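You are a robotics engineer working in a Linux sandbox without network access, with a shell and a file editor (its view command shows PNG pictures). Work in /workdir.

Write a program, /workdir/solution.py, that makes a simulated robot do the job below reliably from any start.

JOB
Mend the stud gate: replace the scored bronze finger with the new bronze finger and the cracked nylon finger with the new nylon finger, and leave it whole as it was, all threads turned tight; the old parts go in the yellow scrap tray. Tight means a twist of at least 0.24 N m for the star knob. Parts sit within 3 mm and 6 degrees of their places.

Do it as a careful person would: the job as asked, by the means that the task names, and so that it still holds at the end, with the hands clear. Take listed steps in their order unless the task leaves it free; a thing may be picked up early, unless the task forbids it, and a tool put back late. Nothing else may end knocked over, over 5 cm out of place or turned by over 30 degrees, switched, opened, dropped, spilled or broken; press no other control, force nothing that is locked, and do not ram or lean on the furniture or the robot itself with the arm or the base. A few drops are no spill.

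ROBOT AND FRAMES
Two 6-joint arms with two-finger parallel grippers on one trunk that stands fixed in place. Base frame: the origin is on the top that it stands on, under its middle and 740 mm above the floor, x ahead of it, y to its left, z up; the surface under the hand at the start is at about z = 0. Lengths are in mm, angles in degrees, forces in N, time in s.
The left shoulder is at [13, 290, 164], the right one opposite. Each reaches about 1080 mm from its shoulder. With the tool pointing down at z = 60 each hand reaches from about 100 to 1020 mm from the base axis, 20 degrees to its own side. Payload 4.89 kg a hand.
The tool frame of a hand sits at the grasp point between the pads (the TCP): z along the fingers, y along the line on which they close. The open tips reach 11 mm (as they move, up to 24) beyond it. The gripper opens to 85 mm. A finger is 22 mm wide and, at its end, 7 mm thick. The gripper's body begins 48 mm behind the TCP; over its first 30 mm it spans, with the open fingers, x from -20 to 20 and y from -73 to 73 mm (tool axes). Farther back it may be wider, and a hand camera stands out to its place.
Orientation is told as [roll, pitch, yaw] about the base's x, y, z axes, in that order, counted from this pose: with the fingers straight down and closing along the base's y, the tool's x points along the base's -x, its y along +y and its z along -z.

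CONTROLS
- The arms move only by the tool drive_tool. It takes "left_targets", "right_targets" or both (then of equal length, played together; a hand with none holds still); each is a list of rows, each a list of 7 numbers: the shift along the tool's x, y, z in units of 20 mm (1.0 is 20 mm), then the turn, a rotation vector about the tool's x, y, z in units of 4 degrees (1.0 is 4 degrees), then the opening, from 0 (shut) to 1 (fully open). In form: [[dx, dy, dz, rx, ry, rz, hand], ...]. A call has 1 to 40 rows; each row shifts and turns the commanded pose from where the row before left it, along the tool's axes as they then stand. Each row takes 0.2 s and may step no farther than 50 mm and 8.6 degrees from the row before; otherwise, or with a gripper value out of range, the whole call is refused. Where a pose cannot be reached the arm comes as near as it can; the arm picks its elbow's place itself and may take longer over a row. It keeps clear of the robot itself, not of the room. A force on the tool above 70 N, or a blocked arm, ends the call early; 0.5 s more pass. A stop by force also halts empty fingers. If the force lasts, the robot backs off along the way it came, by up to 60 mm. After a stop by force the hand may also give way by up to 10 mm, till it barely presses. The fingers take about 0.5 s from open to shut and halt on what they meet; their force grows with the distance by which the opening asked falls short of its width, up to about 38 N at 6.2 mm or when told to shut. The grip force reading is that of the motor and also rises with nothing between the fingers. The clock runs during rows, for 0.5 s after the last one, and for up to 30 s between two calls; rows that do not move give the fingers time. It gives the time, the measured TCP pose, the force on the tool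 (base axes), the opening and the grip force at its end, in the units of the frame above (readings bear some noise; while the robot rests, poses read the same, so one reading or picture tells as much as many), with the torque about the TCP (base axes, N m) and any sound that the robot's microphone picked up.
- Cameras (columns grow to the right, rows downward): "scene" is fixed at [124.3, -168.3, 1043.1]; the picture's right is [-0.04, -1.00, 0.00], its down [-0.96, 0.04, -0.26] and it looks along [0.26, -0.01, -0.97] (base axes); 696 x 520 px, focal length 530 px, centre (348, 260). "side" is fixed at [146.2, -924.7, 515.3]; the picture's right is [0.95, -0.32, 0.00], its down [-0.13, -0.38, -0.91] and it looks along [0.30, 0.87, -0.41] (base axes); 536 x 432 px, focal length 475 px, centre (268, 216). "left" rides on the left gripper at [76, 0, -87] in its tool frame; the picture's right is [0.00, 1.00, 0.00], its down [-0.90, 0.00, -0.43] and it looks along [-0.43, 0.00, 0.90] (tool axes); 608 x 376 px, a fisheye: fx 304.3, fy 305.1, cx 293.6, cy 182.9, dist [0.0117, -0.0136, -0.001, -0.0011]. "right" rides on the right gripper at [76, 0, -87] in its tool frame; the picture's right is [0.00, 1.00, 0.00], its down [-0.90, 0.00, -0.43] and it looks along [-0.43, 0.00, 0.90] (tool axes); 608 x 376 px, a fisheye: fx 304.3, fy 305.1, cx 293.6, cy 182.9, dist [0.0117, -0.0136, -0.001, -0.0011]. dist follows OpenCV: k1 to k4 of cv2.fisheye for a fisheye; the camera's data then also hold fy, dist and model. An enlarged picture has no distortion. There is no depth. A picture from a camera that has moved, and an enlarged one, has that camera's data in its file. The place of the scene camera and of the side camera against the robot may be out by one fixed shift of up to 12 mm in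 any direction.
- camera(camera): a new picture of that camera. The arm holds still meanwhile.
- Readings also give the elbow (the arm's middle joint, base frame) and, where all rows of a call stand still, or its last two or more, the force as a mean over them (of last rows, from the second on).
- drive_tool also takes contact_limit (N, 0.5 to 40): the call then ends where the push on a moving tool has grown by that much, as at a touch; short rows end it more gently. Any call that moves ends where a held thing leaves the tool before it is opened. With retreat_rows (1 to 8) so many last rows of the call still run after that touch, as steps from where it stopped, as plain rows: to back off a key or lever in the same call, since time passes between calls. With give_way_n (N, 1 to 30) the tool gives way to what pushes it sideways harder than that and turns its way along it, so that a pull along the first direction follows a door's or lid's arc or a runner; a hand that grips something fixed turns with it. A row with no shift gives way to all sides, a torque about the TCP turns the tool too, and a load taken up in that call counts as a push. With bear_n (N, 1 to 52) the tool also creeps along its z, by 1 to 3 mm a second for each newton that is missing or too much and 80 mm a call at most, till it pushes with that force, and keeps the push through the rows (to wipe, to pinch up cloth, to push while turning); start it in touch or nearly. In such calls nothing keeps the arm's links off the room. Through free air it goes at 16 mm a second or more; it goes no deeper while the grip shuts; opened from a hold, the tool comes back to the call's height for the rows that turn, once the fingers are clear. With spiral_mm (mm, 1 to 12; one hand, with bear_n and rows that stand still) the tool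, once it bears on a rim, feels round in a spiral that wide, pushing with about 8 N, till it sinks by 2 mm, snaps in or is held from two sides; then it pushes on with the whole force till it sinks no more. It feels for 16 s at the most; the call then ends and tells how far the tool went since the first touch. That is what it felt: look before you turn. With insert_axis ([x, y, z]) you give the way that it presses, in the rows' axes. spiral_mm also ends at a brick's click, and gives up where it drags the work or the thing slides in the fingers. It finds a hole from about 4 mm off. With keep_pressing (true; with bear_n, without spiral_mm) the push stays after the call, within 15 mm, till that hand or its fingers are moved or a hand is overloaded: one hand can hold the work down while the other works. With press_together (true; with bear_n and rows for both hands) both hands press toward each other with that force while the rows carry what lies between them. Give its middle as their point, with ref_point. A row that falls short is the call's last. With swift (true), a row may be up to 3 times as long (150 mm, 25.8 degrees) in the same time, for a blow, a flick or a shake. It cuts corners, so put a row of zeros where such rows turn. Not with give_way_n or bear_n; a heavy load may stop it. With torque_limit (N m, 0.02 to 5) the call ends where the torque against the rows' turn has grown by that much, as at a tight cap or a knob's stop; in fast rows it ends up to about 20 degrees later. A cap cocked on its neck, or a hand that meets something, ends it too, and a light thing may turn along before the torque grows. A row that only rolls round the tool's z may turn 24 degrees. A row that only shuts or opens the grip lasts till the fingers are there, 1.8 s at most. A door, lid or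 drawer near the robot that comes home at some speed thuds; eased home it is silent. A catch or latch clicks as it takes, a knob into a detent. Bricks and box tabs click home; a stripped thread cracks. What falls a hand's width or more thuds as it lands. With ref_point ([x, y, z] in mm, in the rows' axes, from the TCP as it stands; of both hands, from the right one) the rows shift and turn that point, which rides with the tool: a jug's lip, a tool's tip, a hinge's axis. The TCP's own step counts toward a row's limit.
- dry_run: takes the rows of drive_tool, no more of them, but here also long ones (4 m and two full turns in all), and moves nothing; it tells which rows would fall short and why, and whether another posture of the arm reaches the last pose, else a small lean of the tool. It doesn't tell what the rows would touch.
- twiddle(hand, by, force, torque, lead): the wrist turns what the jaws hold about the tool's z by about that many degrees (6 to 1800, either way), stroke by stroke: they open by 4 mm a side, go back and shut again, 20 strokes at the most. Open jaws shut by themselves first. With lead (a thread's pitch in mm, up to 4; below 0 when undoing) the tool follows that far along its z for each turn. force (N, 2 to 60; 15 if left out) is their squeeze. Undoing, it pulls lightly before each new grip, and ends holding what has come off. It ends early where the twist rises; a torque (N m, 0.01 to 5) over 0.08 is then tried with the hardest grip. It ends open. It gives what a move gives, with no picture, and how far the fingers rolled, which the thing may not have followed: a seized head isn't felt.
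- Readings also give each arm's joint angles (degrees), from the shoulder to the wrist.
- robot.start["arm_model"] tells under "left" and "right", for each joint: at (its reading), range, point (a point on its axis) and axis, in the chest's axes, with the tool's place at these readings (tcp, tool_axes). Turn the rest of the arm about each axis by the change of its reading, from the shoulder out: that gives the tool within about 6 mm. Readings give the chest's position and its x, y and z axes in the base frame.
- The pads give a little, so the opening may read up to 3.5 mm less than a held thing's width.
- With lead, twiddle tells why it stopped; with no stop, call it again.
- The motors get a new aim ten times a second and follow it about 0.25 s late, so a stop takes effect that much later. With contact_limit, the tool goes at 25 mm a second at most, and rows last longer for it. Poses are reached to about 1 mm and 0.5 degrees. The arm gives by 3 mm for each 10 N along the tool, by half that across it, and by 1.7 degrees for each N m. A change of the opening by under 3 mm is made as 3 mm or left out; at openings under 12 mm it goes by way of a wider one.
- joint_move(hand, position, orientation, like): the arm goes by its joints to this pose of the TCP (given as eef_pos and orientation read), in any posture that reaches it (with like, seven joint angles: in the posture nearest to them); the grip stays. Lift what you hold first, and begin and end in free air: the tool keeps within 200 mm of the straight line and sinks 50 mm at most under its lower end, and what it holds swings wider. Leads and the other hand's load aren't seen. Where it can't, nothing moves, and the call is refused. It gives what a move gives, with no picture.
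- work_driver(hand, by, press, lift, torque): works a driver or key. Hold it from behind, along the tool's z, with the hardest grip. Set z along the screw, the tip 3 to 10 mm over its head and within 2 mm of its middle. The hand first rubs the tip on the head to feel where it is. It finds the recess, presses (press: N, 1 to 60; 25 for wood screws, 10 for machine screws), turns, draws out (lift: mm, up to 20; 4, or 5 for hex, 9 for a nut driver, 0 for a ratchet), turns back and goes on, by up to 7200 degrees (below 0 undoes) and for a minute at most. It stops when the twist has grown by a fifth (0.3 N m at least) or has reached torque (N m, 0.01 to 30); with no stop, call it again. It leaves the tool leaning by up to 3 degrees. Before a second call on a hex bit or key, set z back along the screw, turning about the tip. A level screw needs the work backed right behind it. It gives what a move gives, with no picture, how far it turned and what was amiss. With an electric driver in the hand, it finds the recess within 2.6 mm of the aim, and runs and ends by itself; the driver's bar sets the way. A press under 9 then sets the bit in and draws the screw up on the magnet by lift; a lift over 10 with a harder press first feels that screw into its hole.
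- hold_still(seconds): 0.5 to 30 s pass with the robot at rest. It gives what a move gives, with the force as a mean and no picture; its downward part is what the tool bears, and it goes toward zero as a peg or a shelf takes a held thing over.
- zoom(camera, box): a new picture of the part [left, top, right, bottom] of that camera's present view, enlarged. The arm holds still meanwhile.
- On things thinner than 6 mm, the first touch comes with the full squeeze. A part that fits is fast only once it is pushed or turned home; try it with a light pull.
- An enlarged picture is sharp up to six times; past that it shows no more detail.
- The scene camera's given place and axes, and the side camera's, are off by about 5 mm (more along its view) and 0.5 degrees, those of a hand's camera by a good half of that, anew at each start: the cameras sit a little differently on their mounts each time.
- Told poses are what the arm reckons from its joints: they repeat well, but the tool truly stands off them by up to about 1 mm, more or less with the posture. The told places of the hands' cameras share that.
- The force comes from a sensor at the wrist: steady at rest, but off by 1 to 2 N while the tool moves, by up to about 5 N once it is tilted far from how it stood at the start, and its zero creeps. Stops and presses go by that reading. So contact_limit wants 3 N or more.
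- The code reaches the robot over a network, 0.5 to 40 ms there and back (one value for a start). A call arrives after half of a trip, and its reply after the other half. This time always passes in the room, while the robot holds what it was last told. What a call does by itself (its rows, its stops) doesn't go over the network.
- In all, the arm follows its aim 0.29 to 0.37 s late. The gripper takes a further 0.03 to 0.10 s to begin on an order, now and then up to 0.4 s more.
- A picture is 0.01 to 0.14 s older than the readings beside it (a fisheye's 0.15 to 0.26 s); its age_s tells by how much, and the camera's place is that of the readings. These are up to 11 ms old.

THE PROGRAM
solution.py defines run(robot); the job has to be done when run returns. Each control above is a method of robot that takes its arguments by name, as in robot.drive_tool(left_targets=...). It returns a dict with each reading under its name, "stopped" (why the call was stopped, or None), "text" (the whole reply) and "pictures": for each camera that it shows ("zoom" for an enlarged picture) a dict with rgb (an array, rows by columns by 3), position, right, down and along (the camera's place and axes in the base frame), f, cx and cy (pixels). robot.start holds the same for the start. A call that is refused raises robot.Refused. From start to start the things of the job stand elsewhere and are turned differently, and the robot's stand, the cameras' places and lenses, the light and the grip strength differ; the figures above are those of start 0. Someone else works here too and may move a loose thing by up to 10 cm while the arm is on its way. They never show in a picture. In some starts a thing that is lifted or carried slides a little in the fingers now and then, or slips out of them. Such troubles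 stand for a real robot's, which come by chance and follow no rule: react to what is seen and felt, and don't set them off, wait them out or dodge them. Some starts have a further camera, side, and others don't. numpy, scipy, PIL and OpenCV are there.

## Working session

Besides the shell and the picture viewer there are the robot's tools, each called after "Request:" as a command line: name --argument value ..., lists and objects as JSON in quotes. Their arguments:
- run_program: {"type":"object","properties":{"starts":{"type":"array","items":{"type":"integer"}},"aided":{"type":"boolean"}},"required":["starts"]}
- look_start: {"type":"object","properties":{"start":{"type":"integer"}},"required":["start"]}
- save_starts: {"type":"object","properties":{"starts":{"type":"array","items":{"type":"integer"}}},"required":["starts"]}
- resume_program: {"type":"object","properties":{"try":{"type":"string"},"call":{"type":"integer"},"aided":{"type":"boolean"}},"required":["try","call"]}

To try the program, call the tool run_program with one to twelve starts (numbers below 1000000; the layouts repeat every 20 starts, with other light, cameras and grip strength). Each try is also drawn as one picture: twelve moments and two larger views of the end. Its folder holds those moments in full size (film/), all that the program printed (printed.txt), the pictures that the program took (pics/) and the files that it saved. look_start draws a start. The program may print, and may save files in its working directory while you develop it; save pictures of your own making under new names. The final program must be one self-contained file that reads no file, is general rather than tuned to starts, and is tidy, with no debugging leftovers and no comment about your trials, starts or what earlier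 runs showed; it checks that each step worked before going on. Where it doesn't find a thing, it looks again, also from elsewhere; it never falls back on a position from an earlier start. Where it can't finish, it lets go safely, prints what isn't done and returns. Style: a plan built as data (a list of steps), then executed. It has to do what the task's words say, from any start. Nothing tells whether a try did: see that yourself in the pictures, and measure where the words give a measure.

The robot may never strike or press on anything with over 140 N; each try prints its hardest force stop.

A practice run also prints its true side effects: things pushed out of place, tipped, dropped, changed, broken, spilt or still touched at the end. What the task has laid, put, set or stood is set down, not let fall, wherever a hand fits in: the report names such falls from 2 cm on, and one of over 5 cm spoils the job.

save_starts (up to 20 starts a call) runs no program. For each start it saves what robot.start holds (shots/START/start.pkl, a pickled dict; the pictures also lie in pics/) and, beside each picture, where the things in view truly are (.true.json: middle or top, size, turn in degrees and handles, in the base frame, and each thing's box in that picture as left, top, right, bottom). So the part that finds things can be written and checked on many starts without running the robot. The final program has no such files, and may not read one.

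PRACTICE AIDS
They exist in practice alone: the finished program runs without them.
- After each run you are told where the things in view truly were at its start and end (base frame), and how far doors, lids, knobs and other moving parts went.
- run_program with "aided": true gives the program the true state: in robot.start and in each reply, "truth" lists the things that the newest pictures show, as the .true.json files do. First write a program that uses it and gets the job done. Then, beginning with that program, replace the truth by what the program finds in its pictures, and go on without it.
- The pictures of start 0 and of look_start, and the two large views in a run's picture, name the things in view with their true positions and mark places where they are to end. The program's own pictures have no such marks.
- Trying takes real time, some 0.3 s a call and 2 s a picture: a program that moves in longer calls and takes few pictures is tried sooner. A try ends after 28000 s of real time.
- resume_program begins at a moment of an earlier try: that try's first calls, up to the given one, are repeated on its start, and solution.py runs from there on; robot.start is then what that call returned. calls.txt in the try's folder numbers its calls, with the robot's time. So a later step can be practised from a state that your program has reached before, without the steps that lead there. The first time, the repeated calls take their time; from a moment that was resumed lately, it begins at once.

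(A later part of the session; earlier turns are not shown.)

```bash
cd /workdir && cat src/a_geom.py src/b_parts.py src/c_arm.py
```

```text
import collections
import contextlib
import functools
import itertools

import cv2
import numpy as np
from scipy import ndimage
from scipy.spatial import ConvexHull
from scipy.spatial.transform import Rotation


class Setback(Exception):
    """A move went wrong in a way that a new look and another try may mend."""


class Wedged(Setback):
    """The jaws have no room to take a thing where it lies."""


class Stuck(Exception):
    """The job cannot go on."""


# ---------------------------------------------------------------- frames and solids

X, Y, Z = np.eye(3)
TOOL_DOWN = np.diag([-1.0, 1.0, -1.0])


def turn(axis, degrees):
    return Rotation.from_rotvec(np.asarray(axis, float) * np.radians(degrees)).as_matrix()


def frame(origin=(0, 0, 0), axes=None):
    pose = np.eye(4)
    pose[:3, 3] = origin
    if axes is not None:
        pose[:3, :3] = axes
    return pose


def flat(x, y, z=0.0, yaw=0.0):
    return frame((x, y, z), turn(Z, yaw))


def nudge(step):
    """The pose for a shift (mm) and a rotation vector (degrees)."""
    return frame(step[:3], turn(step[3:], 1.0))


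def raised(pose, height):
    return frame(Z * height) @ pose


def inverse(pose):
    return frame(-pose[:3, :3].T @ pose[:3, 3], pose[:3, :3].T)


def carry(pose, points):
    return np.asarray(points) @ pose[:3, :3].T + pose[:3, 3]


def carry_all(poses, points):
    return points @ poses[:, :3, :3].transpose(0, 2, 1) + poses[:, None, :3, 3]


def difference(a, b):
    """The distance (mm) and the angle (degrees) between two poses."""
    step = inverse(a) @ b
    return float(np.linalg.norm(step[:3, 3])), float(np.degrees(Rotation.from_matrix(step[:3, :3]).magnitude()))


def unit(vectors):
    return vectors / (np.linalg.norm(vectors, axis=-1, keepdims=True) + 1e-12)


def angle_between(a, b):
    return float(np.degrees(np.arccos(np.clip(unit(a) @ unit(b), -1, 1))))


def heading(vector):
    return float(np.degrees(np.arctan2(vector[1], vector[0])))


def wrap(degrees):
    return (degrees + 180.0) % 360.0 - 180.0


def spread(points, distance):
    """The points, without those that lie near an earlier one."""
    kept = []
    for point in points:
        if all(np.linalg.norm(point - other) > distance for other in kept):
            kept.append(point)
    return kept


def box(x0, x1, y0, y1):
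    (x0, x1), (y0, y1) = sorted((x0, x1)), sorted((y0, y1))
    return np.array([[x0, y0], [x1, y0], [x1, y1], [x0, y1]], float)


def arc(x, y, radius, degrees):
    return np.stack([x + radius * np.cos(np.radians(degrees)), y + radius * np.sin(np.radians(degrees))], 1)


def disc(x, y, radius, sides=16):
    return arc(x, y, radius, np.arange(sides) * 360.0 / sides)


def rounded(x0, x1, y0, y1, radius):
    corners = box(x0 + radius, x1 - radius, y0 + radius, y1 - radius)
    return np.vstack([arc(x, y, radius, 180 + 90 * k + np.linspace(0, 90, 5)) for k, (x, y) in enumerate(corners)])


class Prism:
    """An outline (anticlockwise) drawn out from z0 to z1. A hollow one is a bore; a smooth one has rounded rims."""

    def __init__(self, outline, z0, z1, drawn=True, solid=True, hollow=False, smooth=False):
        self.outline, self.z0, self.z1 = np.asarray(outline, float), z0, z1
        self.drawn, self.solid, self.hollow, self.smooth = drawn, solid and not hollow, hollow, smooth
        along = unit(np.roll(self.outline, -1, 0) - self.outline)
        self.sides = np.stack([along[:, 1], -along[:, 0], 0 * along[:, 0]], 1)
        self.normals = np.vstack([self.sides, Z, -Z])
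        self.offsets = np.r_[(self.sides[:, :2] * self.outline).sum(1), z1, -z0]
        self.middle = np.r_[self.outline.mean(0), (z0 + z1) / 2]
        self.radius = np.hypot(np.linalg.norm(self.outline - self.middle[:2], axis=1).max(), (z1 - z0) / 2)

    def edges(self):
        """Yields each edge's two ends, the normals of its two faces, and whether it is a sharp one."""
        count = len(self.outline)
        for i in range(count):
            a, b = self.outline[i], self.outline[(i + 1) % count]
            for z, face in ((self.z1, Z), (self.z0, -Z)):
                yield np.r_[a, z], np.r_[b, z], face, face if self.hollow else self.sides[i], not self.smooth
            if not self.hollow:
                sharp = self.sides[i] @ self.sides[i - 1] < 0.5
                yield np.r_[a, self.z0], np.r_[a, self.z1], self.sides[i], self.sides[i - 1], sharp


class Shape:
    """A union of prisms, with points sampled along the edges that show."""

    def __init__(self, prisms, spacing=2.5):
        self.solids = [prism for prism in prisms if prism.solid]
        self.radius = max(np.linalg.norm(prism.middle) + prism.radius for prism in prisms)
        rows = []
        for prism in prisms:
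            for a, b, face, other, sharp in prism.edges() if prism.drawn else ():
                length = np.linalg.norm(b - a)
                count = max(1, int(round(length / spacing)))
                for share in (np.arange(count) + 0.5) / count:
                    rows.append(np.r_[a + share * (b - a), (b - a) / length, face, other, sharp, length / count])
        rows = np.array(rows)
        for face, other in ((slice(6, 9), slice(9, 12)), (slice(9, 12), slice(6, 9))):
            inward = unit(np.cross(np.cross(rows[:, other], rows[:, face]), rows[:, face]))
            rows = rows[self.distance(rows[:, :3] + 0.3 * (rows[:, face] + inward)) > 0.1]
        self.points, self.tangents, self.faces, self.others = (rows[:, k:k + 3] for k in (0, 3, 6, 9))
        self.sharp, self.weights = rows[:, 12] > 0, np.minimum(rows[:, 13] / spacing, 1.0)
        self.low, self.high = self.points.min(0), self.points.max(0)

    def distance(self, points):
        """About how far the points lie outside (negative: inside)."""
        return np.min([(points @ prism.normals.T - prism.offsets).max(-1) for prism in self.solids], 0)

    def entry(self, eye, rays, shrink=0.0):
        """At what share of its length each ray from the eye first enters (inf: never)."""
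        first, ways = np.full(len(rays), np.inf), unit(rays)
        for prism in self.solids:
            middle = prism.middle - eye
            near = np.flatnonzero(middle @ middle - (ways @ middle) ** 2 < prism.radius ** 2)
            slope = rays[near] @ prism.normals.T
            share = (prism.offsets - shrink - prism.normals @ eye) / np.where(abs(slope) < 1e-9, 1e-9, slope)
            enter = np.where(slope <= -1e-9, share, 0.0).max(1)
            leave = np.where(slope > -1e-9, share, np.inf).min(1)
            first[near] = np.minimum(first[near], np.where(enter < leave, enter, np.inf))
        return first


# ---------------------------------------------------------------- the parts' shapes (mm)

SIDES = (1, -1)
SLOT_Y = 26.0
GATE = Shape(
    [Prism(rounded(-80, 90, -75, 75, 6), 0, 8), Prism(box(-40.3, 45.5, -50, 50), 8, 30),
     Prism(box(-40.3, 45.5, -17, 17), 30, 38), Prism(box(47, 85, -43.3, 43.3), 8, 46.5), Prism(disc(0, 0, 4), 38, 68)]
    + [Prism(box(x - 2.6, x + 2.6, -72, 72), 8, 28) for x in (-52, -69)]
    + [prism for side in SIDES for prism in (
        Prism(box(-40.3, 45.5, side * 35, side * 49.5), 30, 38), Prism(disc(33, side * SLOT_Y, 3.8), 30, 43),
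        Prism(disc(0, side * 43, 2.9), 38, 47), Prism(disc(75, side * SLOT_Y, 5.5), 46.5, 63, drawn=False))])
FINGER = Shape([Prism([[52.5, 8], [-38.7, 8], [-52.5, 2.1], [-52.5, -2.1], [-38.7, -8], [52.5, -8]], -10, 10),
                Prism(disc(42.5, 0, 4.25), -10, 10, hollow=True)])
COVER = Shape([Prism(rounded(-26, 26, -50, 50, 2.5), 2.25, 10.25), Prism(disc(0, 0, 5), 2.25, 10.25, hollow=True)]
              + [Prism(rounded(-26, 26, *sorted((side * 36, side * 50)), 2.5), -10.25, 2.25) for side in SIDES])
LOBES = np.arange(0, 360, 9.0)
STAR = arc(0, 0, 17 + 1.8 * np.cos(np.radians(5 * LOBES)) + 0.2 * np.cos(np.radians(10 * LOBES)), LOBES)
KNOB = Shape([Prism(STAR, 2.5, 11.5, solid=False, smooth=True), Prism(disc(0, 0, 15.2), 2.5, 11.5, drawn=False),
              Prism(disc(0, 0, 6), 11.5, 13, smooth=True), Prism(disc(0, 0, 8.8), -13, 2.5),
              Prism(disc(0, 0, 4), -13, 2.5, hollow=True)], 2.0)
TRAY = Shape([Prism(rounded(-85, 85, -65, 65, 10), 0, 30, solid=False), Prism(box(-82, 82, -62, 62), 0, 4, drawn=False),
              Prism(rounded(-82, 82, -62, 62, 7), 4, 30, hollow=True)]
             + [Prism(wall, 0, 30, drawn=False) for side in SIDES
                for wall in (box(side * 82, side * 85, -58, 58), box(-78, 78, side * 62, side * 65))], 4.0)
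GRIPPER_AXES = frame(axes=np.stack([Y, Z, X], 1))


def tip_reach(opening):
    """How far the jaws' tips stand beyond the grasp point."""
    return np.sqrt(57.5 ** 2 - (opening / 2 - 5.5) ** 2) - 33.2


@functools.lru_cache(None)
def gripper(opening):
    """The gripper at an opening, in GRIPPER_AXES of the tool."""
    jaw, tip = opening / 2, tip_reach(opening)
    outlines = [(11, box(jaw, jaw + 7.5, tip - 37.5, tip)),
                (10, [[jaw + 2, tip - 37], [jaw + 8, tip - 18], [jaw + 32, tip - 47], [68, tip - 92], [30, -90]]),
                (20, [[jaw + 2, tip - 40], [jaw + 14, tip - 42], [22, -84], [7, -75]])]
    prisms = [Prism(box(-38, 38, -145, -60), -23, 23), Prism(box(-26, 26, -145, -66), -40, 40),
              Prism(box(-22, 22, -122, -72), -60, -40)]
    for side in SIDES:
        for half_width, outline in outlines:
            outline = np.array(outline, float) * [side, 1]
            prisms.append(Prism(outline[ConvexHull(outline).vertices], -half_width, half_width))
    return Shape(prisms, 9.0)


# The tool's pose in the part's frame, the width between the jaws, a price, and the gap that the hand needs to other things.
Grip = collections.namedtuple("Grip", "pose width cost least_gap", defaults=(0.0, 0.3))


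def pinches(axis, width, middles, depths):
    """Grips across an axis from all round it. Depth is by how much the tips reach past it."""
    start = unit(np.cross(axis, [0, 1, 0] if abs(axis[2]) > 0.9 else Z))
    grips = []
    for side, degrees, middle, depth in itertools.product(SIDES, range(0, 360, 15), middles, depths):
        way = turn(axis, degrees) @ start
        axes = np.stack([np.cross(side * axis, way), side * axis, way], 1)
        cost = 0.05 * np.linalg.norm(middle) + 0.15 * (max(depths) - depth)
        grips.append(Grip(frame(middle + (depth - tip_reach(width)) * way, axes), width, cost))
    return grips


class Kind:
    """A shape and what goes with it.

    rests: the turns in which it lies still. lookalikes: turns that are easily mistaken for the true one.
    symmetries: turns that change nothing. spins: turns that it may take unnoticed. coloured: the part that bears its colour.
    berth: an extra gap that the hand leaves it, for thin walls.
    """

    def __init__(self, shape, rests=(), lookalikes=(), symmetries=(), spins=(), grips=(), coloured=None, berth=0.0):
        poses = lambda turns: [frame(axes=axes) for axes in (np.eye(3), *turns)]
        self.shape, self.lookalikes, self.symmetries, self.spins = shape, poses(lookalikes), poses(symmetries), poses(spins)
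        self.rests = [raised(pose, -carry(pose, shape.points)[:, 2].min()) for pose in poses(rests)]
        coloured, self.berth = coloured or shape, berth
        spots = np.random.default_rng(0).uniform(coloured.low - 7, coloured.high + 7, (8000, 3))
        gaps = coloured.distance(spots)
        self.core, self.halo = spots[gaps < -0.7][:110], spots[(gaps > 2.5) & (gaps < 7)][:130]
        self.bulk = np.vstack([shape.points[::4], self.core])
        self.grips = [grip for grip in grips
                      if gripper(round(grip.width) + 4).distance(carry(inverse(grip.pose @ GRIPPER_AXES), self.bulk)).min() > 0]

    def foot(self, pose):
        return carry(pose, self.shape.points)[:, 2].min()

    def offset(self, pose, other):
        """How far its points lie apart at two poses, at the most."""
        points = carry(other, self.bulk)
        return min(np.linalg.norm(carry(pose @ twin, self.bulk) - points, axis=1).max() for twin in self.symmetries)

    def lies_flat(self, pose):
        return any(angle_between(pose[2, :3], rest[2, :3]) < 0.3 and abs(pose[2, 3] - rest[2, 3]) < 0.2 for rest in self.rests)

    def variants(self, pose):
        """The pose, its lookalikes, and each of them turned into the nearest attitude of rest."""
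        poses, foot = [], self.foot(pose)
        for other in [pose @ lookalike for lookalike in self.lookalikes]:
            up = max((other[:3, :3] @ rest[2, :3] for rest in self.rests), key=lambda up: up[2])
            level = frame(other[:3, 3], turn(unit(np.cross(up, Z)), angle_between(up, Z)) @ other[:3, :3])
            poses.append(raised(other, foot - self.foot(other)))
            if not self.lies_flat(poses[-1]):
                poses.append(raised(level, foot * (foot > 3) - self.foot(level)))
        return poses


COVER_SEAT = flat(0, 0, 48.25)
KNOB_SEAT, KNOB_ON_STUD = flat(0, 0, 71.5), flat(0, 0, 79.0)
FINGER_SEATS = [flat(-9.5, side * SLOT_Y, 40) for side in SIDES]
GATE_KIND = Kind(GATE, lookalikes=[turn(Z, 180)], coloured=Shape([Prism(box(-26, 26, -50, 50), 48, 58.5)]))
TRAY_KIND = Kind(TRAY, symmetries=[turn(Z, 180)], coloured=Shape([Prism(box(-85, 85, -65, 65), 0, 30)]), berth=3.0)
WALL_GRIPS = [Grip(flat(0, 0, 0, yaw) @ frame((along, wall, 17 + tip_reach(3)), turn(Z, spin) @ TOOL_DOWN), 3.0, abs(along) / 50)
              for yaw, wall in ((0, 63.5), (90, 83.5), (180, 63.5), (-90, 83.5)) for along in (0, -35, 35) for spin in (0, 180)]
FINGER_KIND = Kind(
    FINGER, rests=[turn(X, 180), turn(X, 90), turn(X, -90), turn(Y, 90)],
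    lookalikes=[turn(Z, 180), turn(X, 90), turn(X, 90) @ turn(Z, 180)], symmetries=[turn(X, 180)],
    grips=pinches(Y, 16, [x * X for x in range(-30, 41, 10)], (-3, 0.3, 5))
    + pinches(Z, 20, [x * X for x in range(-40, 41, 10)], (-3, 0.3, 4)))
COVER_KIND = Kind(
    COVER, rests=[turn(X, 180), turn(X, 90), turn(X, -90), turn(Y, 90), turn(Y, -90)],
    lookalikes=[turn(X, 180)], symmetries=[turn(Z, 180)],
    grips=pinches(X, 52, [y * Y + 6 * Z for y in range(-36, 37, 18)], (2, 7, 12))
    + pinches(X, 52, [side * 43 * Y - 2 * Z for side in SIDES], (1, 6)) + pinches(Z, 20.5, [side * 43 * Y for side in SIDES], (0, 8)))
KNOB_KIND = Kind(
    KNOB, rests=[turn(X, 180), turn(Y, 90) @ turn(Z, 18), turn(Y, 56)], lookalikes=[turn(X, 180)],
    spins=[turn(Z, degrees) for degrees in (18, -18, 36)],
    grips=[grip for across in arc(0, 0, 1, np.arange(0, 180, 18)) for grip in
           pinches(np.r_[across, 0], 36, [7 * Z], (5, 10, 16)) + pinches(np.r_[across, 0], 17.6, [-10 * Z], (0, 5))]
    + pinches(Z, 26, [0 * Z], (3, 7)))

# Each colour's shades: the middle and the spread of redness, blueness and brightness against the mat.
SHADES = {
    "green": [((0.0, 0.0, -0.05), (0.025, 0.025, 0.25)), ((0.0, -0.01, -0.5), (0.04, 0.04, 0.3))],
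    "steel": [((0.24, -0.01, -1.0), (0.06, 0.08, 0.6)), ((0.25, 0.03, -0.2), (0.02, 0.03, 0.35)),
              ((0.21, 0.1, 0.5), (0.02, 0.03, 0.25))],
    "blue": [((-0.24, 0.64, -0.8), (0.1, 0.08, 0.5)), ((-0.17, 0.6, -0.1), (0.06, 0.1, 0.3))],
    "yellow": [((0.46, -1.36, -0.35), (0.09, 0.4, 0.35)), ((0.42, -0.76, 0.25), (0.03, 0.2, 0.25))],
    "gold": [((0.32, -0.52, -0.4), (0.06, 0.12, 0.45)), ((0.43, -0.46, 0.25), (0.045, 0.08, 0.35)),
             ((0.2, -0.25, 0.8), (0.05, 0.08, 0.15))],
    "white": [((0.17, 0.01, -0.15), (0.035, 0.045, 0.3)), ((0.21, 0.065, 0.55), (0.02, 0.025, 0.25))],
    "black": [((0.22, 0.1, -1.6), (0.05, 0.06, 0.35)), ((0.21, 0.14, -0.9), (0.025, 0.03, 0.4))],
    "khaki": [((0.27, -0.12, -0.8), (0.04, 0.07, 0.45)), ((0.28, -0.07, 0.1), (0.02, 0.03, 0.25))],
    "brown": [((0.34, -0.11, -1.5), (0.06, 0.1, 0.45)), ((0.36, -0.11, -0.7), (0.03, 0.05, 0.3))],
}
SHADES["black and brass"] = SHADES["black"] + SHADES["gold"]


def likeness(tones, colour):
    misfits = [(((tones - np.float32(middle)) / np.float32(spread)) ** 2).sum(-1) for middle, spread in SHADES[colour]]
    return (1 + np.min(misfits, 0) / 6) ** -4.5


class Thing:
    """A thing with its believed pose (None while unknown). It rides with its bearer: the gate, the tray or the hand."""

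    def __init__(self, name, kind, colour, body_colour=None):
        self.name, self.kind, self.shape = name, kind, kind.shape
        self.colour, self.body_colour = colour, body_colour or colour
        self.loose = len(kind.rests) > 1
        self.bearer = self.local = self.seat = self.width = None
        self.unsure, self.tight, self.misses = False, False, 0

    @property
    def pose(self):
        if self.bearer is None:
            return self.local
        return None if self.bearer.pose is None else self.bearer.pose @ self.local

    @pose.setter
    def pose(self, pose):
        self.local = pose if self.bearer is None else inverse(self.bearer.pose) @ pose

    @property
    def hold(self):
        """The grip in which the hand has it. Being only an estimate, it is allowed to seem to touch things."""
        return Grip(inverse(self.local), self.width, least_gap=-3.0)

    def distance_to(self, other):
        return other.shape.distance(carry(inverse(other.pose) @ self.pose, self.kind.bulk)).min()

    def ride(self, bearer, local=None):
        pose, self.bearer, self.local = self.pose, bearer, local
        if local is None:
            self.pose = pose


# ---------------------------------------------------------------- the arms

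FULL_OPENING = 85.0
BASE_AXIS = {"left": np.array([60.0, 420.0, 0.0]), "right": np.array([60.0, -420.0, 0.0])}
SHOULDER_HEIGHT, UPPER_ARM, FOREARM, WRIST_OFFSET, WRIST_LINK, WRIST_TO_TCP = 164.0, 425.0, 392.0, 134.0, 100.0, 242.0
PARKING, ASIDE, MIDDLE = (420, -290, 650), (450, 260, 400), np.array([380.0, -50.0, 0.0])
ROBOT_COLUMNS = [((60, -285), 150), ((60, -420), 190), ((25, 0), 100), ((60, 420), 200)]
MAST_AT_WRIST_HEIGHT = (-70, 0)
BALL = unit(np.array([way for way in itertools.product((-1, 0, 1), repeat=3) if np.count_nonzero(way) % 2], float))


def down(position, yaw):
    return frame(position, turn(Z, yaw) @ TOOL_DOWN)


def lean_and_yaw(pose):
    """Splits a tool's orientation into a lean (rotation vector, degrees) and a yaw."""
    way = pose[:3, 2]
    lean = unit(np.cross(-Z, way)) * angle_between(-Z, way)
    return lean, heading((turn(lean, -1.0) @ pose[:3, :3] @ TOOL_DOWN)[:, 0])


def posture(tools, side):
    """For each tool pose: the wrist's three joints and the elbow, the first and last joint's angles, and whether it is reached."""
    way, back, shoulder = tools[:, :3, 2], -tools[:, :3, 0], BASE_AXIS[side] + SHOULDER_HEIGHT * Z
    wrist = tools[:, :3, 3] - WRIST_TO_TCP * way
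    x, y, _ = (wrist - shoulder).T
    first = -np.arctan2(y, x) - np.arcsin(WRIST_OFFSET / np.maximum(np.hypot(x, y), WRIST_OFFSET))
    across = np.stack([np.sin(first), np.cos(first), 0 * first], 1)
    outward = unit(np.cross(way, across))
    last = np.degrees(np.arctan2((np.cross(back, outward) * way).sum(1), (outward * back).sum(1)))
    forearm_end = wrist - WRIST_LINK * outward + WRIST_OFFSET * across
    stretch, chord = np.linalg.norm(forearm_end - shoulder, axis=1), unit(forearm_end - shoulder)
    along = np.clip((UPPER_ARM ** 2 - FOREARM ** 2 + stretch ** 2) / (2 * stretch), -UPPER_ARM, UPPER_ARM)[:, None]
    elbow = shoulder + along * chord + np.sqrt(UPPER_ARM ** 2 - along ** 2) * np.cross(chord, across)
    reached = (stretch > 165) & (stretch < 803) & (np.hypot(x, y) > 255) & (abs(last) < 166)
    return np.stack([wrist, wrist - WRIST_LINK * outward, forearm_end, elbow], 1), np.degrees(first), last, reached


@functools.lru_cache(None)
def hand_outline(opening):
    """Points on the gripper, its camera and its flange, in the tool's axes."""
    points, jaw, tip = carry(GRIPPER_AXES, gripper(opening).points), opening / 2, tip_reach(opening)
    jaws = points[:, 2] > tip - 50
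    tips = list(itertools.product(np.linspace(-11, 11, 5), (-jaw - 7.5, -jaw, jaw, jaw + 7.5), [tip]))
    camera = list(itertools.product((50, 75, 100), (-16, 16), (-120, -80)))
    return np.vstack([tips, points[jaws & (points[:, 2] < tip - 1)], points[~jaws][::7], camera, 45 * BALL - 170 * Z])


class Arm:
    """Drives one hand to absolute poses and keeps its last readings."""

    def __init__(self, robot, side):
        self.robot, self.side = robot, side
        self.take(robot.start)
        self.aim, self.asked_opening = self.pose, FULL_OPENING

    def take(self, reply):
        reading = lambda name: np.array(reply[f"{self.side}_{name}"], float)
        axes = Rotation.from_euler("xyz", reading("orientation"), degrees=True).as_matrix() @ TOOL_DOWN
        self.pose, self.opening = frame(reading("eef_pos"), axes), float(reading("opening"))
        self.force, self.torque, self.stopped = reading("ft_force"), reading("torque"), reply["stopped"]

    def unwound(self, pose):
        """Lean and yaw, the yaw on the branch that keeps the last joint within its range."""
        lean, yaw = lean_and_yaw(pose)
        _, (first,), (last,), _ = posture(pose[None], self.side)
        return np.r_[lean, last - first + wrap(yaw + first - last)]

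    def path(self, start, goal, stride=40.0):
        first, last = self.unwound(start), self.unwound(goal)
        shift = goal[:3, 3] - start[:3, 3]
        angle = np.linalg.norm((last - first)[:3]) + abs(last[3] - first[3])
        count = int(np.ceil(max(np.linalg.norm(shift) / stride, angle / 8.0, 1.0)))
        poses = []
        for share in np.arange(1, count + 1) / count:
            angles = first + share * (last - first)
            poses.append(frame(start[:3, 3] + share * shift, turn(angles[:3], 1.0) @ turn(Z, angles[3]) @ TOOL_DOWN))
        return poses

    def rows(self, poses):
        steps = [inverse(a) @ b for a, b in zip([self.aim] + poses, poses)]
        return [[*(step[:3, 3] / 20).tolist(), *(Rotation.from_matrix(step[:3, :3]).as_rotvec(degrees=True) / 4).tolist(),
                 self.asked_opening / FULL_OPENING] for step in steps]

    def move(self, *goals, opening=None, stride=40.0, rest=0, **limits):
        """Goes through the poses in straight lines. Tells whether it got there without a stop."""
        if opening is not None:
            self.asked_opening = float(np.clip(opening, 0, FULL_OPENING))
        poses = [self.aim]
        for goal in goals:
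            poses += self.path(poses[-1], goal, stride)
        rows = self.rows(poses[1:] + [poses[-1]] * rest)
        for first in range(0, len(rows), 40):
            self.take(self.robot.drive_tool(**{f"{self.side}_targets": rows[first:first + 40]}, **limits))
            if self.stopped:
                break
        error = inverse(poses[-1]) @ self.pose
        step = np.r_[error[:3, 3], Rotation.from_matrix(error[:3, :3]).as_rotvec(degrees=True)]
        astray = self.stopped or np.abs(step).max() > 4
        self.aim = self.pose if astray else poses[-1] @ nudge(0.3 * step * (len(goals) > 0))
        return not astray

    def grip(self, opening):
        return self.move(opening=opening, rest=3)

    def twiddle(self, **how):
        self.take(self.robot.twiddle(hand=self.side, **how))
        self.aim = self.pose
        return self.stopped or ""
```

```bash
cd /workdir && cat src/d_view.py src/e_bench.py
```

```text
# ---------------------------------------------------------------- pictures and edge fitting

MOUNT_SLACK = np.array([2.5, 2.5, 3.5, 0.4, 0.4, 0.4])


class Camera:
    """Keeps what a camera's pictures share: its error against the told place, and how it renders the mat."""

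    def __init__(self, robot, name, arm=None):
        self.robot, self.name, self.arm = robot, name, arm
        self.mount, self.calibrated, self.mat_tone = np.zeros(6), False, None

    def shoot(self, width=None):
        """A whole picture, or an enlarged one of a square that many pixels wide."""
        if width is None:
            return View(self.robot.camera(camera=self.name)["pictures"][self.name], self)
        whole = self.robot.start["pictures"][self.name]
        left, top = int(whole["cx"] - width / 2), (len(whole["rgb"]) - width) // 2
        return View(self.robot.zoom(camera=self.name, box=[left, top, left + width, top + width])["pictures"]["zoom"], self)

    def tones(self, rgb):
        """Redness, blueness and brightness of each pixel, as logarithms against those of the green mat."""
        logs = np.log(rgb + 8)
        tones = np.dstack([logs[..., 0] - logs[..., 1], logs[..., 2] - logs[..., 1], logs[..., 1]])
        plain = tones[(tones[..., 2] > 3.7) & (tones[..., 1] - tones[..., 0] < 0.3)]
        if self.mat_tone is None:
            self.mat_tone = np.median(plain[abs(plain[:, 0] - np.percentile(plain[:, 0], 15)) < 0.06], 0)
        mat = plain[(abs(plain[:, :2] - self.mat_tone[:2]) < 0.05).all(1)]
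        if len(mat) > 0.05 * len(plain):
            self.mat_tone[2] = np.median(mat[:, 2])
        return tones - self.mat_tone


class View:
    def __init__(self, picture, camera):
        axes = np.stack([picture[name] for name in ("right", "down", "along")], 1)
        self.told, self.camera = frame(picture["position"], Rotation.from_matrix(axes).as_matrix()), camera
        self.focal, self.centre = picture["f"], np.array([picture["cx"], picture["cy"]])
        self.rgb = cv2.GaussianBlur(np.asarray(picture["rgb"], np.float32), (0, 0), 0.9)
        self.size, self.tones = np.array(self.rgb.shape[1::-1]), camera.tones(self.rgb)
        self.jaws = [(gripper(round(camera.arm.opening)), camera.arm.pose @ GRIPPER_AXES, -1.0)] if camera.arm else []

    @property
    def pose(self):
        return self.told @ nudge(self.camera.mount)

    def project(self, points):
        local = carry(inverse(self.pose), points)
        return local[..., :2] / np.maximum(local[..., 2:], 1e-3) * self.focal + self.centre

    def sample(self, image, points):
        """The image's values where the points (rows by columns by 3) appear."""
        pixels = (self.project(points) - 0.5).astype(np.float32)
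        return cv2.remap(image, pixels[..., 0], pixels[..., 1], cv2.INTER_LINEAR, borderMode=cv2.BORDER_REPLICATE)

    def shows(self, points, things):
        pixels, eye = self.project(points), self.pose[:3, 3]
        shown = ((pixels > 4) & (pixels < self.size - 4)).all(1)
        for shape, pose, shrink in self.jaws + [(thing.shape, thing.pose, 0.3) for thing in things]:
            shown[shown] = shape.entry(carry(inverse(pose), eye), (points[shown] - eye) @ pose[:3, :3], shrink) >= 1
        return shown

    def backdrop(self, things):
        """For each pixel, the depth of the known things or the bench, and how much it looks as they do."""
        columns, rows = np.meshgrid(*(np.arange(1.0, size, 2) for size in self.size))
        local = np.dstack([(columns - self.centre[0]) / self.focal, (rows - self.centre[1]) / self.focal, np.ones_like(rows)])
        eye, rays = self.pose[:3, 3], local.reshape(-1, 3) @ self.pose[:3, :3].T
        solids = [(thing.shape, thing.pose, 0.0) for thing in things] + self.jaws
        depths = [shape.entry(carry(inverse(pose), eye), rays @ pose[:3, :3], shrink) for shape, pose, shrink in solids]
        depths = np.reshape([eye[2] / np.maximum(-rays[:, 2], 1e-3)] + depths, (-1, *rows.shape))
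        enlarge = lambda image: cv2.resize(np.float32(image), tuple(self.size.tolist()), interpolation=cv2.INTER_NEAREST)
        usual = np.zeros(self.rgb.shape[:2], np.float32)
        for index, colour in enumerate(["green"] + [thing.body_colour for thing in things] + ["black"] * len(self.jaws)):
            covered = cv2.dilate(enlarge(depths.argmin(0) == index), np.ones((5, 5))) > 0
            usual[covered] = np.maximum(usual[covered], likeness(self.tones[covered], colour))
        return enlarge(depths.min(0)), usual

    def edges(self, thing, things):
        """The visible edge points of a thing, the way across each edge as seen from here, and their weights."""
        shape, eye = thing.shape, self.pose[:3, 3]
        toward = unit(carry(inverse(thing.pose), eye) - shape.points)
        first, second = (toward * shape.faces).sum(1), (toward * shape.others).sum(1)
        kept = np.flatnonzero((first * second < 0) | (shape.sharp & (first > 0.1) & (second > 0.1)))
        kept = kept[self.shows(carry(thing.pose, shape.points[kept]), things)]
        across = np.cross(shape.tangents[kept], toward[kept]) @ thing.pose[:3, :3].T
        weights = shape.weights[kept] * np.linalg.norm(across, axis=1)
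        return carry(thing.pose, shape.points[kept]), unit(across), weights

    def crossings(self, points, across, reach):
        """Offsets (mm) and strengths of the picture's edges along short lines through the points."""
        rays = points - self.pose[:3, 3]
        pixel = np.median(rays @ self.pose[:3, 2]) / self.focal
        step = 0.7 * pixel
        offsets = np.arange(-int(reach / step) - 5, int(reach / step) + 6) * step
        line, along = points[:, None] + offsets[:, None] * across[:, None], np.cross(across, unit(rays))[:, None]
        profile = sum(self.sample(self.rgb, line + k * 1.3 * pixel * along) for k in (-1, 0, 1)) / 3
        change = np.linalg.norm(profile[:, 4:] - profile[:, :-4], axis=2)
        before, here, after = change[:, :-2], change[:, 1:-1], change[:, 2:]
        contrast = np.maximum(here / (profile[:, 3:-3].mean(2) + 25) - 0.05, 0)
        vertex = np.clip(0.5 * (before - after) / (before - 2 * here + after - 1e-6), -0.5, 0.5)
        peaks = (here > before) & (here >= after)
        return offsets[3:-3] + vertex * step, peaks * contrast / (contrast + 0.12), pixel


def fit(thing, views, things, slack, reach, pivot=None):
    """Shifts and turns a thing, with what rides on it, till its edges lie on those in the views.

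    The slack is the expected error along and about the pivot's axes. An uncalibrated camera's mount is fitted too.
    Returns the share of the visible edges that the views confirm.
    """
    movers = [thing] + [other for other in things if other.bearer is thing]
    pivot = frame(thing.pose[:3, 3]) if pivot is None else pivot
    camera = views[0].camera
    stiffness = np.diag(1 / np.maximum(np.r_[slack, MOUNT_SLACK * (not camera.calibrated)], 1e-3) ** 2)
    moved, support = np.zeros(12), 0.0
    camera.mount = camera.mount * camera.calibrated
    for span in np.geomspace(reach, 1.3, max(2, int(np.log2(reach)) + 2)):
        blocks = []
        for view, mover in itertools.product(views, movers):
            points, across, weights = view.edges(mover, things)
            if len(points) < 4:
                continue
            lever = lambda at: np.hstack([across @ at[:3, :3], np.radians(np.cross(points - at[:3, 3], across) @ at[:3, :3])])
            blocks.append((np.hstack([lever(pivot), -lever(view.pose)]), weights, *view.crossings(points, across, 1.5 * span)))
        if not blocks:
            return 0.0
        step = np.zeros(12)
        for width in np.geomspace(span / 1.5, span / 3.5, 7):
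            matrix, vector, found = stiffness.copy(), -stiffness @ moved, 0.0
            for slopes, weights, offsets, strengths, pixel in blocks:
                spread = max(width, 0.9 * pixel)
                pull = strengths * np.exp(-0.5 * ((offsets - (slopes @ step)[:, None]) / spread) ** 2)
                total = pull.sum(1) + 1e-9
                trust = weights * total / (total + 0.25) / spread ** 2 * 0.2
                matrix += slopes.T @ (slopes * trust[:, None])
                vector += slopes.T @ (trust * (pull * offsets).sum(1) / total)
                found += weights @ np.minimum(pull.max(1) / 0.4, 1)
            step = np.linalg.solve(matrix, vector)
        support = found / sum(block[1].sum() for block in blocks)
        moved += step
        camera.mount = camera.mount + step[6:]
        thing.pose = pivot @ nudge(step[:6]) @ inverse(pivot) @ thing.pose
    return support


# ---------------------------------------------------------------- what is on the bench

MAP_CELL, MAP_X, MAP_Y = 5.0, (-100, 900), (-800, 700)
LOW_CLUTTER, TALL_CLUTTER, CLUTTER_LEAN = 70.0, 280.0, 0.4
NEAREST_WALLS = (720.0, 520.0)
LEVEL, FREE = np.array([1, 1, 0, 0, 0, 1.0]), np.ones(6)


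class Bench:
    """The job's things, and a map of where the mat has been seen; whatever else covers it counts as clutter."""

    def __init__(self, gate, others):
        self.gate, self.things = gate, [gate, *others]
        self.cells = np.dstack(np.meshgrid(np.arange(*MAP_X, MAP_CELL), np.arange(*MAP_Y, MAP_CELL), [0.0], indexing="ij"))
        self.open = np.zeros(self.cells.shape[:2], bool)
        self.room, self.walls = np.full(self.open.shape, -1e3), np.array(NEAREST_WALLS)
        self.random = np.random.default_rng(0)

    def known(self, without=None):
        return [thing for thing in self.things if thing.pose is not None and thing is not without]

    def on_stud(self, thing, pose):
        on_gate = inverse(self.gate.pose) @ pose
        return (thing.kind is KNOB_KIND and np.hypot(*on_gate[:2, 3]) < 3.5 and on_gate[2, 3] > 66
                and angle_between(on_gate[:3, 2], Z) < 14)

    def chart(self, view):
        """Adds what a view shows of the mat to the map."""
        cells, eye = self.cells.reshape(-1, 3), view.pose[:3, 3]
        seen = (np.linalg.norm((cells - eye)[:, :2], axis=1) < eye[2]) & view.shows(cells, [])
        clear = likeness(view.sample(view.tones, self.cells), "green").ravel() > 0.03
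        for thing in self.known():
            rays = (cells[seen] - eye) @ thing.pose[:3, :3]
            clear[seen] |= thing.shape.entry(carry(inverse(thing.pose), eye), rays, -4.0) < 1.1
        self.open |= (seen & clear).reshape(self.open.shape)
        clutter = ndimage.binary_opening(~self.open, np.ones((3, 3)))
        self.room = MAP_CELL * (ndimage.distance_transform_edt(~clutter) - ndimage.distance_transform_edt(clutter))
        self.walls = np.vstack([NEAREST_WALLS, self.cells[self.room > 15][:, :2]]).max(0)

    def clutter_gap(self, points):
        """Clutter counts as low at its rim and as rising toward its middle."""
        index = ((points[..., :2] - self.cells[0, 0, :2]) / MAP_CELL + 0.5).astype(int).clip(0, np.array(self.open.shape) - 1)
        above = CLUTTER_LEAN * np.maximum(points[..., 2] - LOW_CLUTTER, 0)
        return np.maximum(self.room[index[..., 0], index[..., 1]] + above, points[..., 2] - TALL_CLUTTER)

    def gap(self, points, without=None, within=30.0, berths=False):
        """The distance from the known things, as far as it is within a limit."""
        gaps = np.full(points.shape[:-1], within)
        for thing in self.known(without):
            local = carry(inverse(thing.pose), points)
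            near = ((local > thing.shape.low - within) & (local < thing.shape.high + within)).all(-1)
            gaps[near] = np.minimum(gaps[near], thing.shape.distance(local[near]) - berths * thing.kind.berth)
        return gaps

    def colour_match(self, thing, views):
        points = carry(thing.pose, thing.kind.core)
        others = [other for other in self.known(thing) if other.bearer is not thing]
        tones = np.vstack([view.sample(view.tones, points[None])[0][view.shows(points, others)] for view in views])
        alike = likeness(tones, thing.colour)
        return float((alike / (alike + 0.01)).sum() / (len(alike) + 1))

    def refine(self, thing, views, freedom=LEVEL, reach=8.0, pivot=None):
        """Fits the thing to the views. Returns how well it matches, from 0 to 1."""
        results = []
        for guess in [thing.pose @ spin for spin in thing.kind.spins]:
            thing.pose = guess
            support = fit(thing, views, self.known(), freedom * reach, reach, pivot)
            results.append((support * min(1.0, self.colour_match(thing, views) / 0.6), thing.pose))
        quality, thing.pose = max(results, key=lambda result: result[0])
        return quality

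    def weigh(self, thing, views, guesses):
        """Fits the thing from each guess and keeps the best match; one that hovers or sinks into something counts less."""
        results = []
        for guess in guesses:
            thing.pose, level = guess, thing.kind.lies_flat(guess)
            quality = self.refine(thing, views, LEVEL if level else FREE, 6.0)
            bulk = carry(thing.pose, thing.kind.bulk)
            contact = np.minimum(self.gap(bulk, thing), bulk[:, 2]).min() if thing.loose else 0.0
            results.append((quality - 0.04 * (not level) - 0.04 * max(abs(contact) - 2, 0), thing.pose))
        quality, pose = max(results, key=lambda result: result[0])
        twins = [pose @ symmetry for symmetry in thing.kind.symmetries]
        before = guesses[0]
        thing.pose = min(twins, key=lambda twin: 3 * angle_between(before[:3, 2], twin[:3, 2]) + difference(before, twin)[1])
        return quality

    def colour_volume(self, thing, views, corner, counts, cell):
        """For each cell of a block of space, how far all the views allow that the thing is there."""
        cells = corner + cell * np.moveaxis(np.indices(counts), 0, -1).reshape(counts[0], -1, 3)
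        others = [other for other in self.known(thing) if other.bearer is not thing]
        total, count = 0.4 * np.log(0.3), 0.4
        for view in views:
            depth, usual = view.backdrop(others)
            alike = likeness(view.tones, thing.colour)
            layers = np.dstack([np.log(alike / (alike + usual + 0.01) + 0.04), np.pad(depth[1:-1, 1:-1], 1)])
            layers, ahead = view.sample(layers, cells), (cells - view.pose[:3, 3]) @ view.pose[:3, 2]
            seen = (ahead > 0) & (ahead < layers[..., 1] + 1)
            total, count = total + seen * layers[..., 0], count + seen
        solid = (cells[..., 2] < 0) | (self.gap(cells, thing, 0.0) < -1)
        return np.exp(total / count).reshape(counts), solid.reshape(counts)

    def candidates(self, thing, views, middle, radius, tumbled):
        """Poses at which the views show a body of the thing's colour and size, best first, each after its score."""
        kind, cell = thing.kind, max(2.5, radius / 90)
        corner = np.r_[middle[:2] - radius, -2.5 * cell]
        counts = (np.array([2 * radius, 2 * radius, 125]) / cell).astype(int)
        volume, solid = self.colour_volume(thing, views, corner, counts, cell)
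        inside, around = np.where(solid, -0.5, volume), np.where(solid, 0.3, volume)

        def scores(poses):
            def mean(values, points):
                index = ((carry_all(poses, points) - corner) / cell + 0.5).astype(int).clip(0, counts - 1)
                return values[index[..., 0], index[..., 1], index[..., 2]].mean(1)
            return mean(inside, kind.core) - 0.8 * mean(around, kind.halo) - 0.001 * poses[:, 2, 3]

        smooth = ndimage.uniform_filter(inside, 3)
        lattice = np.moveaxis(np.indices(counts), 0, -1)[::2, ::2].reshape(-1, 3)
        lattice = lattice[np.argsort(-smooth[tuple(lattice.T)])]
        lattice = lattice[smooth[tuple(lattice.T)] > 0.35]
        spots = corner + cell * lattice
        tops = corner[2] + cell * (0.5 + (solid * np.arange(counts[2])).max(2)[lattice[:, 0], lattice[:, 1]])
        tops = (tops + (tops > 1)) * tumbled
        possible = self.clutter_gap(spots * [1, 1, 0]) > (-15 if thing.loose else -np.inf)
        groups = []
        for rest in kind.rests if tumbled else kind.rests[:1]:
            resting = possible & (abs(spots[:, 2] - tops - carry(rest, kind.core)[:, 2].mean()) <= cell / 2)
            seeds = np.c_[spots[:, :2], tops][resting][:2500]
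            groups.append((seeds, [flat(0, 0, 0, yaw) @ rest for yaw in range(0, 360, 15)], LEVEL))
        if tumbled:
            seeds = spots[possible & (lattice[:, 2] % 2 == 0)][:4000]
            seeds = seeds[self.gap(seeds, thing, 60.0) < 0.6 * kind.shape.radius + 5][:1200:4]
            groups.append((seeds, [frame(axes=axes) for axes in Rotation.random(300, self.random).as_matrix()], FREE))
        found = []
        for seeds, turns, freedom in groups:
            chosen = []
            for score, pose in self.climb(scores, seeds, np.array(turns), freedom) if len(seeds) else ():
                if len(chosen) < 3 and all(kind.offset(pose, other) > 16 for _, other in chosen):
                    chosen.append((score, pose))
            found += chosen
        found.sort(key=lambda entry: -entry[0])
        return [(score, pose) for score, pose in found if score > max(0.12, 0.5 * found[0][0])]

    def climb(self, scores, seeds, turns, freedom, climbers=30, trials=24):
        """Tries every turn at every seed, then improves the best poses by ever smaller random steps."""
        starts = []
        for seed in seeds:
            poses = frame(seed) @ turns
            values = scores(poses)
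            starts.append((values.max(), poses[values.argmax()]))
        poses = np.array([pose for _, pose in sorted(starts, key=lambda start: -start[0])[:3 * climbers:3]])
        for size in np.geomspace(6, 0.7, 18):
            steps = self.random.normal(size=(len(poses), trials, 6)) * freedom * size * [1, 1, 1, 2.5, 2.5, 2.5]
            steps[:, 0] = 0
            tried = np.repeat(poses, trials, 0)
            tried[:, :3, :3] = Rotation.from_rotvec(steps[..., 3:].reshape(-1, 3), degrees=True).as_matrix() @ tried[:, :3, :3]
            tried[:, :3, 3] += steps[..., :3].reshape(-1, 3)
            values = scores(tried).reshape(-1, trials)
            poses = tried[np.arange(len(poses)) * trials + values.argmax(1)]
        return sorted(zip(values.max(1), poses), key=lambda entry: -entry[0])

    def search(self, thing, views, middle, radius):
        """Looks for the thing in any attitude. Sets its pose to the best match and returns the quality."""
        guesses = [flat(*middle) @ thing.kind.rests[0] if thing.pose is None else thing.pose]
        for _, pose in self.candidates(thing, views, middle, radius, thing.loose):
            guesses += thing.kind.variants(pose)
        return self.weigh(thing, views, guesses)
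```

```bash
cd /workdir && cat src/f_plan.py
```

```text
# ---------------------------------------------------------------- choosing grips, places and heights

PLAY, DRAG, CARRY_HEIGHT = 14.0, 28.0, 20.0
MAX_LEAN, MAX_LEAN_ON_STUD = 62.0, 8.0
REGRIP_COST, SNAG_COST = 25.0, 30.0


class Planner:
    def __init__(self, bench, arm):
        self.bench, self.arm, self.snags = bench, arm, []

    def has_room(self, tools):
        """Whether the arm stays off the walls, and the hand off the robot's mast and arm bases, at each tool pose."""
        joints = posture(tools, self.arm.side)[0][..., :2]
        room = ((joints + [[70], [70], [75], [60]]).max(1) < self.bench.walls).all(1)
        room &= np.linalg.norm(joints - MAST_AT_WRIST_HEIGHT, axis=2).min(1) > 115
        hand = np.stack([joints[:, 0], tools[:, :2, 3], tools[:, :2, 3] + 50 * tools[:, :2, 0]])
        for axis, radius in ROBOT_COLUMNS:
            room &= np.linalg.norm(hand - axis, axis=2).min(0) > radius
        return room

    def reaches(self, tools):
        return posture(tools, self.arm.side)[3] & self.has_room(tools)

    def snag_costs(self, tools):
        """The price of going again where the hand was held up."""
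        near = lambda snag: (np.linalg.norm((tools - snag)[:, :2, 3], axis=1) < 60) & (tools[:, :3, 2] @ snag[:3, 2] > 0.93)
        return SNAG_COST * sum(map(near, self.snags), np.zeros(len(tools)))

    def gaps(self, tools, openings, without):
        """For each tool pose: the hand's gaps to the known things and to the clutter."""
        housings = posture(tools, self.arm.side)[0][:, :3]
        outline = np.vstack([hand_outline(round(opening)) for opening in openings])
        points = np.hstack([carry_all(tools, outline), (housings[:, :, None] + 65 * BALL).reshape(len(tools), -1, 3)])
        hard = np.minimum(self.bench.gap(points, without, 12.0, berths=True), points[..., 2])
        return hard.min(1), self.bench.clutter_gap(points).min(1)

    def clear(self, tools, held):
        hard, soft = self.gaps(tools, [self.arm.asked_opening], held)
        if held is not None:
            points = carry_all(tools, carry(held.local, held.kind.bulk))
            hard = np.minimum(hard, np.minimum(self.bench.gap(points, held, 14.0), points[..., 2] - CARRY_HEIGHT).min(1) - 7)
            soft = np.minimum(soft, self.bench.clutter_gap(points).min(1) - 7)
        return (hard > 6) & (soft > 0)

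    def headroom(self, tools, held):
        """By how much each tool pose has to be raised for the hand and its load to be clear of everything."""
        heights, blocked = np.zeros(len(tools)), np.arange(len(tools))
        while len(blocked):
            lifted = tools[blocked]
            lifted[:, 2, 3] += heights[blocked]
            blocked = blocked[~self.clear(lifted, held)]
            heights[blocked] += 4 + heights[blocked] // 10
        return heights

    def course(self, goal, held):
        """Poses from the hand's place to a goal, raised over what is in the way and bent where the arm lacks room."""
        tools = np.array([self.arm.aim] + self.arm.path(self.arm.aim, goal, 22.0))
        for _ in range(15):
            heights = ndimage.maximum_filter1d(self.headroom(tools, held), 3)
            course = np.array(list(map(raised, tools, heights)))
            cramped = 1 + np.flatnonzero(~self.has_room(course)[1:-1])
            if not len(cramped):
                return course
            tools[cramped, :3, 3] += 12 * unit((MIDDLE - tools[cramped, :3, 3]) * [1, 1, 0])
        self.snags.append(goal)
        raise Setback("the arm has no room on its way")

    def lookout(self, point, yaw, height, held):
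        """The nearest clear and reachable pose from which the hand's camera looks down on a point."""
        inward = unit((MIDDLE - point) * [1, 1, 0])
        options = sorted(itertools.product(range(0, 330, 20), range(0, 200, 40), (0, 30, -30, 90, -90)),
                         key=lambda option: option[0] + 1.5 * option[1] + abs(option[2]))
        tools = np.array([down(point + (height + up) * Z + back * inward, yaw + spin) for up, back, spin in options])
        usable = self.clear(tools, held) & self.reaches(tools)
        if not usable.any():
            raise Setback("there is no place to look from")
        return tools[np.where(usable, self.snag_costs(tools), np.inf).argmin()]

    def grip_costs(self, thing, pose, grips, wanted):
        """What it costs to hold the thing at a pose with each of the wanted grips (inf: impossible)."""
        holds, widths, _, least_gaps = map(np.array, zip(*grips))
        tools, on_stud = pose @ holds, self.bench.on_stud(thing, pose)
        lean = np.degrees(np.arccos(np.clip(-(holds if on_stud else tools)[:, 2, 2], -1, 1)))
        wanted = wanted & (lean < (MAX_LEAN_ON_STUD if on_stud else MAX_LEAN)) & self.reaches(tools)
        costs = np.full(len(grips), np.inf)
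        for width in np.unique(widths[wanted]):
            some = np.flatnonzero(wanted & (widths == width))
            hard, soft = self.gaps(tools[some], [width, width + PLAY + 4], thing)
            cost = (lean[some] / 20) ** 2 + 0.1 * np.maximum(5 - hard, 0) + 0.08 * np.maximum(15 - soft, 0)
            costs[some] = np.where((hard > least_gaps[some]) & (soft > -25), cost, np.inf)
        return costs + self.snag_costs(tools)

    def free_spots(self, thing, near, wish, count):
        """Spots on the open mat, close to a point and with about the wished room round the thing, each with its cost."""
        spots = self.bench.cells[::3, ::3].reshape(-1, 3) + 5 * Z
        room = np.minimum(self.bench.clutter_gap(spots), self.bench.gap(spots, thing, 200.0)) - thing.shape.radius
        stretch = np.linalg.norm(spots - BASE_AXIS[self.arm.side], axis=1)
        costs = np.linalg.norm((spots - near)[:, :2], axis=1) / 100 + 0.06 * np.maximum(wish - room, 0)
        costs += 0.03 * np.maximum(210 - spots[:, 0], 0)
        tools = frame(axes=TOOL_DOWN) + np.pad(spots[:, :, None], ((0, 0), (0, 1), (3, 0)))
        costs[(room < 15) | (stretch < 330) | ~self.reaches(tools) | (self.snag_costs(tools) > 0)] = np.inf
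        chosen = []
        while len(chosen) < count and np.isfinite(costs.min()):
            chosen.append((spots[costs.argmin()] * [1, 1, 0], costs.min()))
            costs[np.linalg.norm(spots - chosen[-1][0], axis=1) < 90] = np.inf
        return chosen

    def mat_poses(self, thing, near, rests, wish=45.0, count=3):
        """Ways to lay the thing on the open mat, each with its cost; turning it costs a little."""
        poses = [(flat(*spot, yaw) @ rest, cost) for spot, cost in self.free_spots(thing, near, wish, count)
                 for rest in rests for yaw in range(0, 360, 30)]
        return [(pose, cost + difference(pose, thing.pose)[1] / 300) for pose, cost in poses]

    def tray_poses(self, finger, tray):
        """Ways to lay a finger in the tray with room for the jaws beside it, each with its cost; the sides are preferred."""
        spots = [flat(0, 0, 0, yaw) @ flat(0, share * side, 4) for yaw, side in ((0, 30), (90, 45), (180, 30), (-90, 45))
                 for share in (-1, -0.5, 0.5, 1)]
        jaws = np.array(list(itertools.product((-20, -10, 0, 10, 20), (-26, -18, 18, 26), [14])))
        poses = []
        for spot, rest in itertools.product(spots, finger.kind.rests[:4]):
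            pose = tray.pose @ spot @ rest
            room = self.bench.gap(carry(raised(pose, 12), finger.kind.bulk), finger).min()
            if room > 6 and self.bench.gap(carry(tray.pose @ spot, jaws), finger, berths=True).min() > 0:
                shift, angle = difference(pose, finger.pose)
                central = np.linalg.norm(spot[:3, 3]) < 25
                poses.append((pose, shift / 100 + angle / 300 + 0.3 * max(12 - room, 0) + 4.0 * central))
        return poses

    def drag(self, thing):
        """Where the shut jaws can press on a thing, and the shift along the bench that frees it best."""
        bulk, core = carry(thing.pose, thing.kind.bulk), carry(thing.pose, thing.kind.core)
        shifts = np.c_[disc(0, 0, DRAG, 12), np.zeros(12)]
        moved = bulk[bulk[:, 2] > bulk[:, 2].min() + 3] + np.multiply.outer(shifts, [0.25, 0.5, 1]).transpose(0, 2, 1)[:, :, None]
        room = np.minimum(self.bench.gap(moved, thing), self.bench.clutter_gap(moved))
        gains = room.min(2).mean(1) + 0.3 * room.mean((1, 2)) + 0.03 * shifts @ unit(MIDDLE - core.mean(0))
        off_middle = lambda point: np.linalg.norm((point - core.mean(0))[:2])
        options = []
        for spot in spread(sorted(core * [1, 1, 0], key=off_middle), 5)[:24]:
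            top = bulk[np.linalg.norm((bulk - spot)[:, :2], axis=1) < 13, 2].max()
            for best, yaw in itertools.product(np.argsort(-gains)[:3], (0, -90, -45, 45)):
                tool = down(spot + (top + tip_reach(0)) * Z, heading(thing.pose[:3, 0]) % 90 + yaw)
                options.append((tool, frame(shifts[best]) @ tool, 0.3 * gains[best] - 0.1 * off_middle(spot)))
        starts, ends, merits = map(np.array, zip(*options))
        room = np.min([*self.gaps(starts, [0], thing), *self.gaps(ends, [0], thing)], 0)
        usable = self.reaches(starts) & self.reaches(ends) & (room > -3)
        if not usable.any():
            raise Setback(f"there is no way to free the {thing.name}")
        best = np.where(usable, merits + 2 * np.minimum(room, 2), -np.inf).argmax()
        return starts[best], (ends - starts)[best, :3, 3]

    def wall_grip(self, tray, goal):
        """The grip on a wall by which the tray can be slid to a goal."""
        costs = sum(self.grip_costs(tray, pose, WALL_GRIPS, np.ones(len(WALL_GRIPS), bool)) for pose in (tray.pose, goal))
        if np.isinf(costs.min()):
            raise Stuck(f"there is no way to take the {tray.name}")
        return WALL_GRIPS[(costs + [grip.cost for grip in WALL_GRIPS]).argmin()]

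    def route(self, thing, goals, regrip=False):
        """The grip to use next and where to put the thing with it: a goal, or a stop on the mat for a new grip."""
        grips = list(thing.kind.grips)
        if thing.bearer is self.arm:
            grips.append(thing.hold)
            start = np.r_[np.full(len(grips) - 1, np.inf), 0.0]
        else:
            start = self.grip_costs(thing, thing.pose, grips, np.ones(len(grips), bool))
        own = np.array([grip.cost for grip in grips])
        table = lambda places, wanted: np.array([cost + self.grip_costs(thing, pose, grips, wanted) for pose, cost in places])
        if not goals:
            raise Setback(f"there is no place for the {thing.name}")
        if not np.isfinite(start).any():
            raise Wedged(f"there is no way to take the {thing.name}")
        for margin in () if regrip else (2, 1e3):
            totals = table(goals, start + own < (start + own).min() + margin) + start + own
            if np.isfinite(totals.min()):
                goal, grip = np.unravel_index(totals.argmin(), totals.shape)
                return grips[grip], goals[goal][0]
        stops = [stop for wish, count in ((45.0, 1), (90.0, 2))
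                 for stop in self.mat_poses(thing, thing.pose[:3, 3], thing.kind.rests, wish, count)]
        fresh = np.arange(len(grips)) < len(thing.kind.grips)
        to_go, at_stops = table(goals, fresh).min(0) + own, table(stops, fresh | np.isfinite(start))
        for _ in range(4 if stops else 0):
            through = at_stops + own + REGRIP_COST + (at_stops + np.where(fresh, to_go, np.inf)).min(1, keepdims=True)
            to_go = np.minimum(to_go, through.min(0))
        if not stops or not np.isfinite((through + start).min()):
            raise Wedged(f"there is no way to turn the {thing.name}")
        stop, grip = np.unravel_index((through + start).argmin(), through.shape)
        return grips[grip], stops[stop][0]
```

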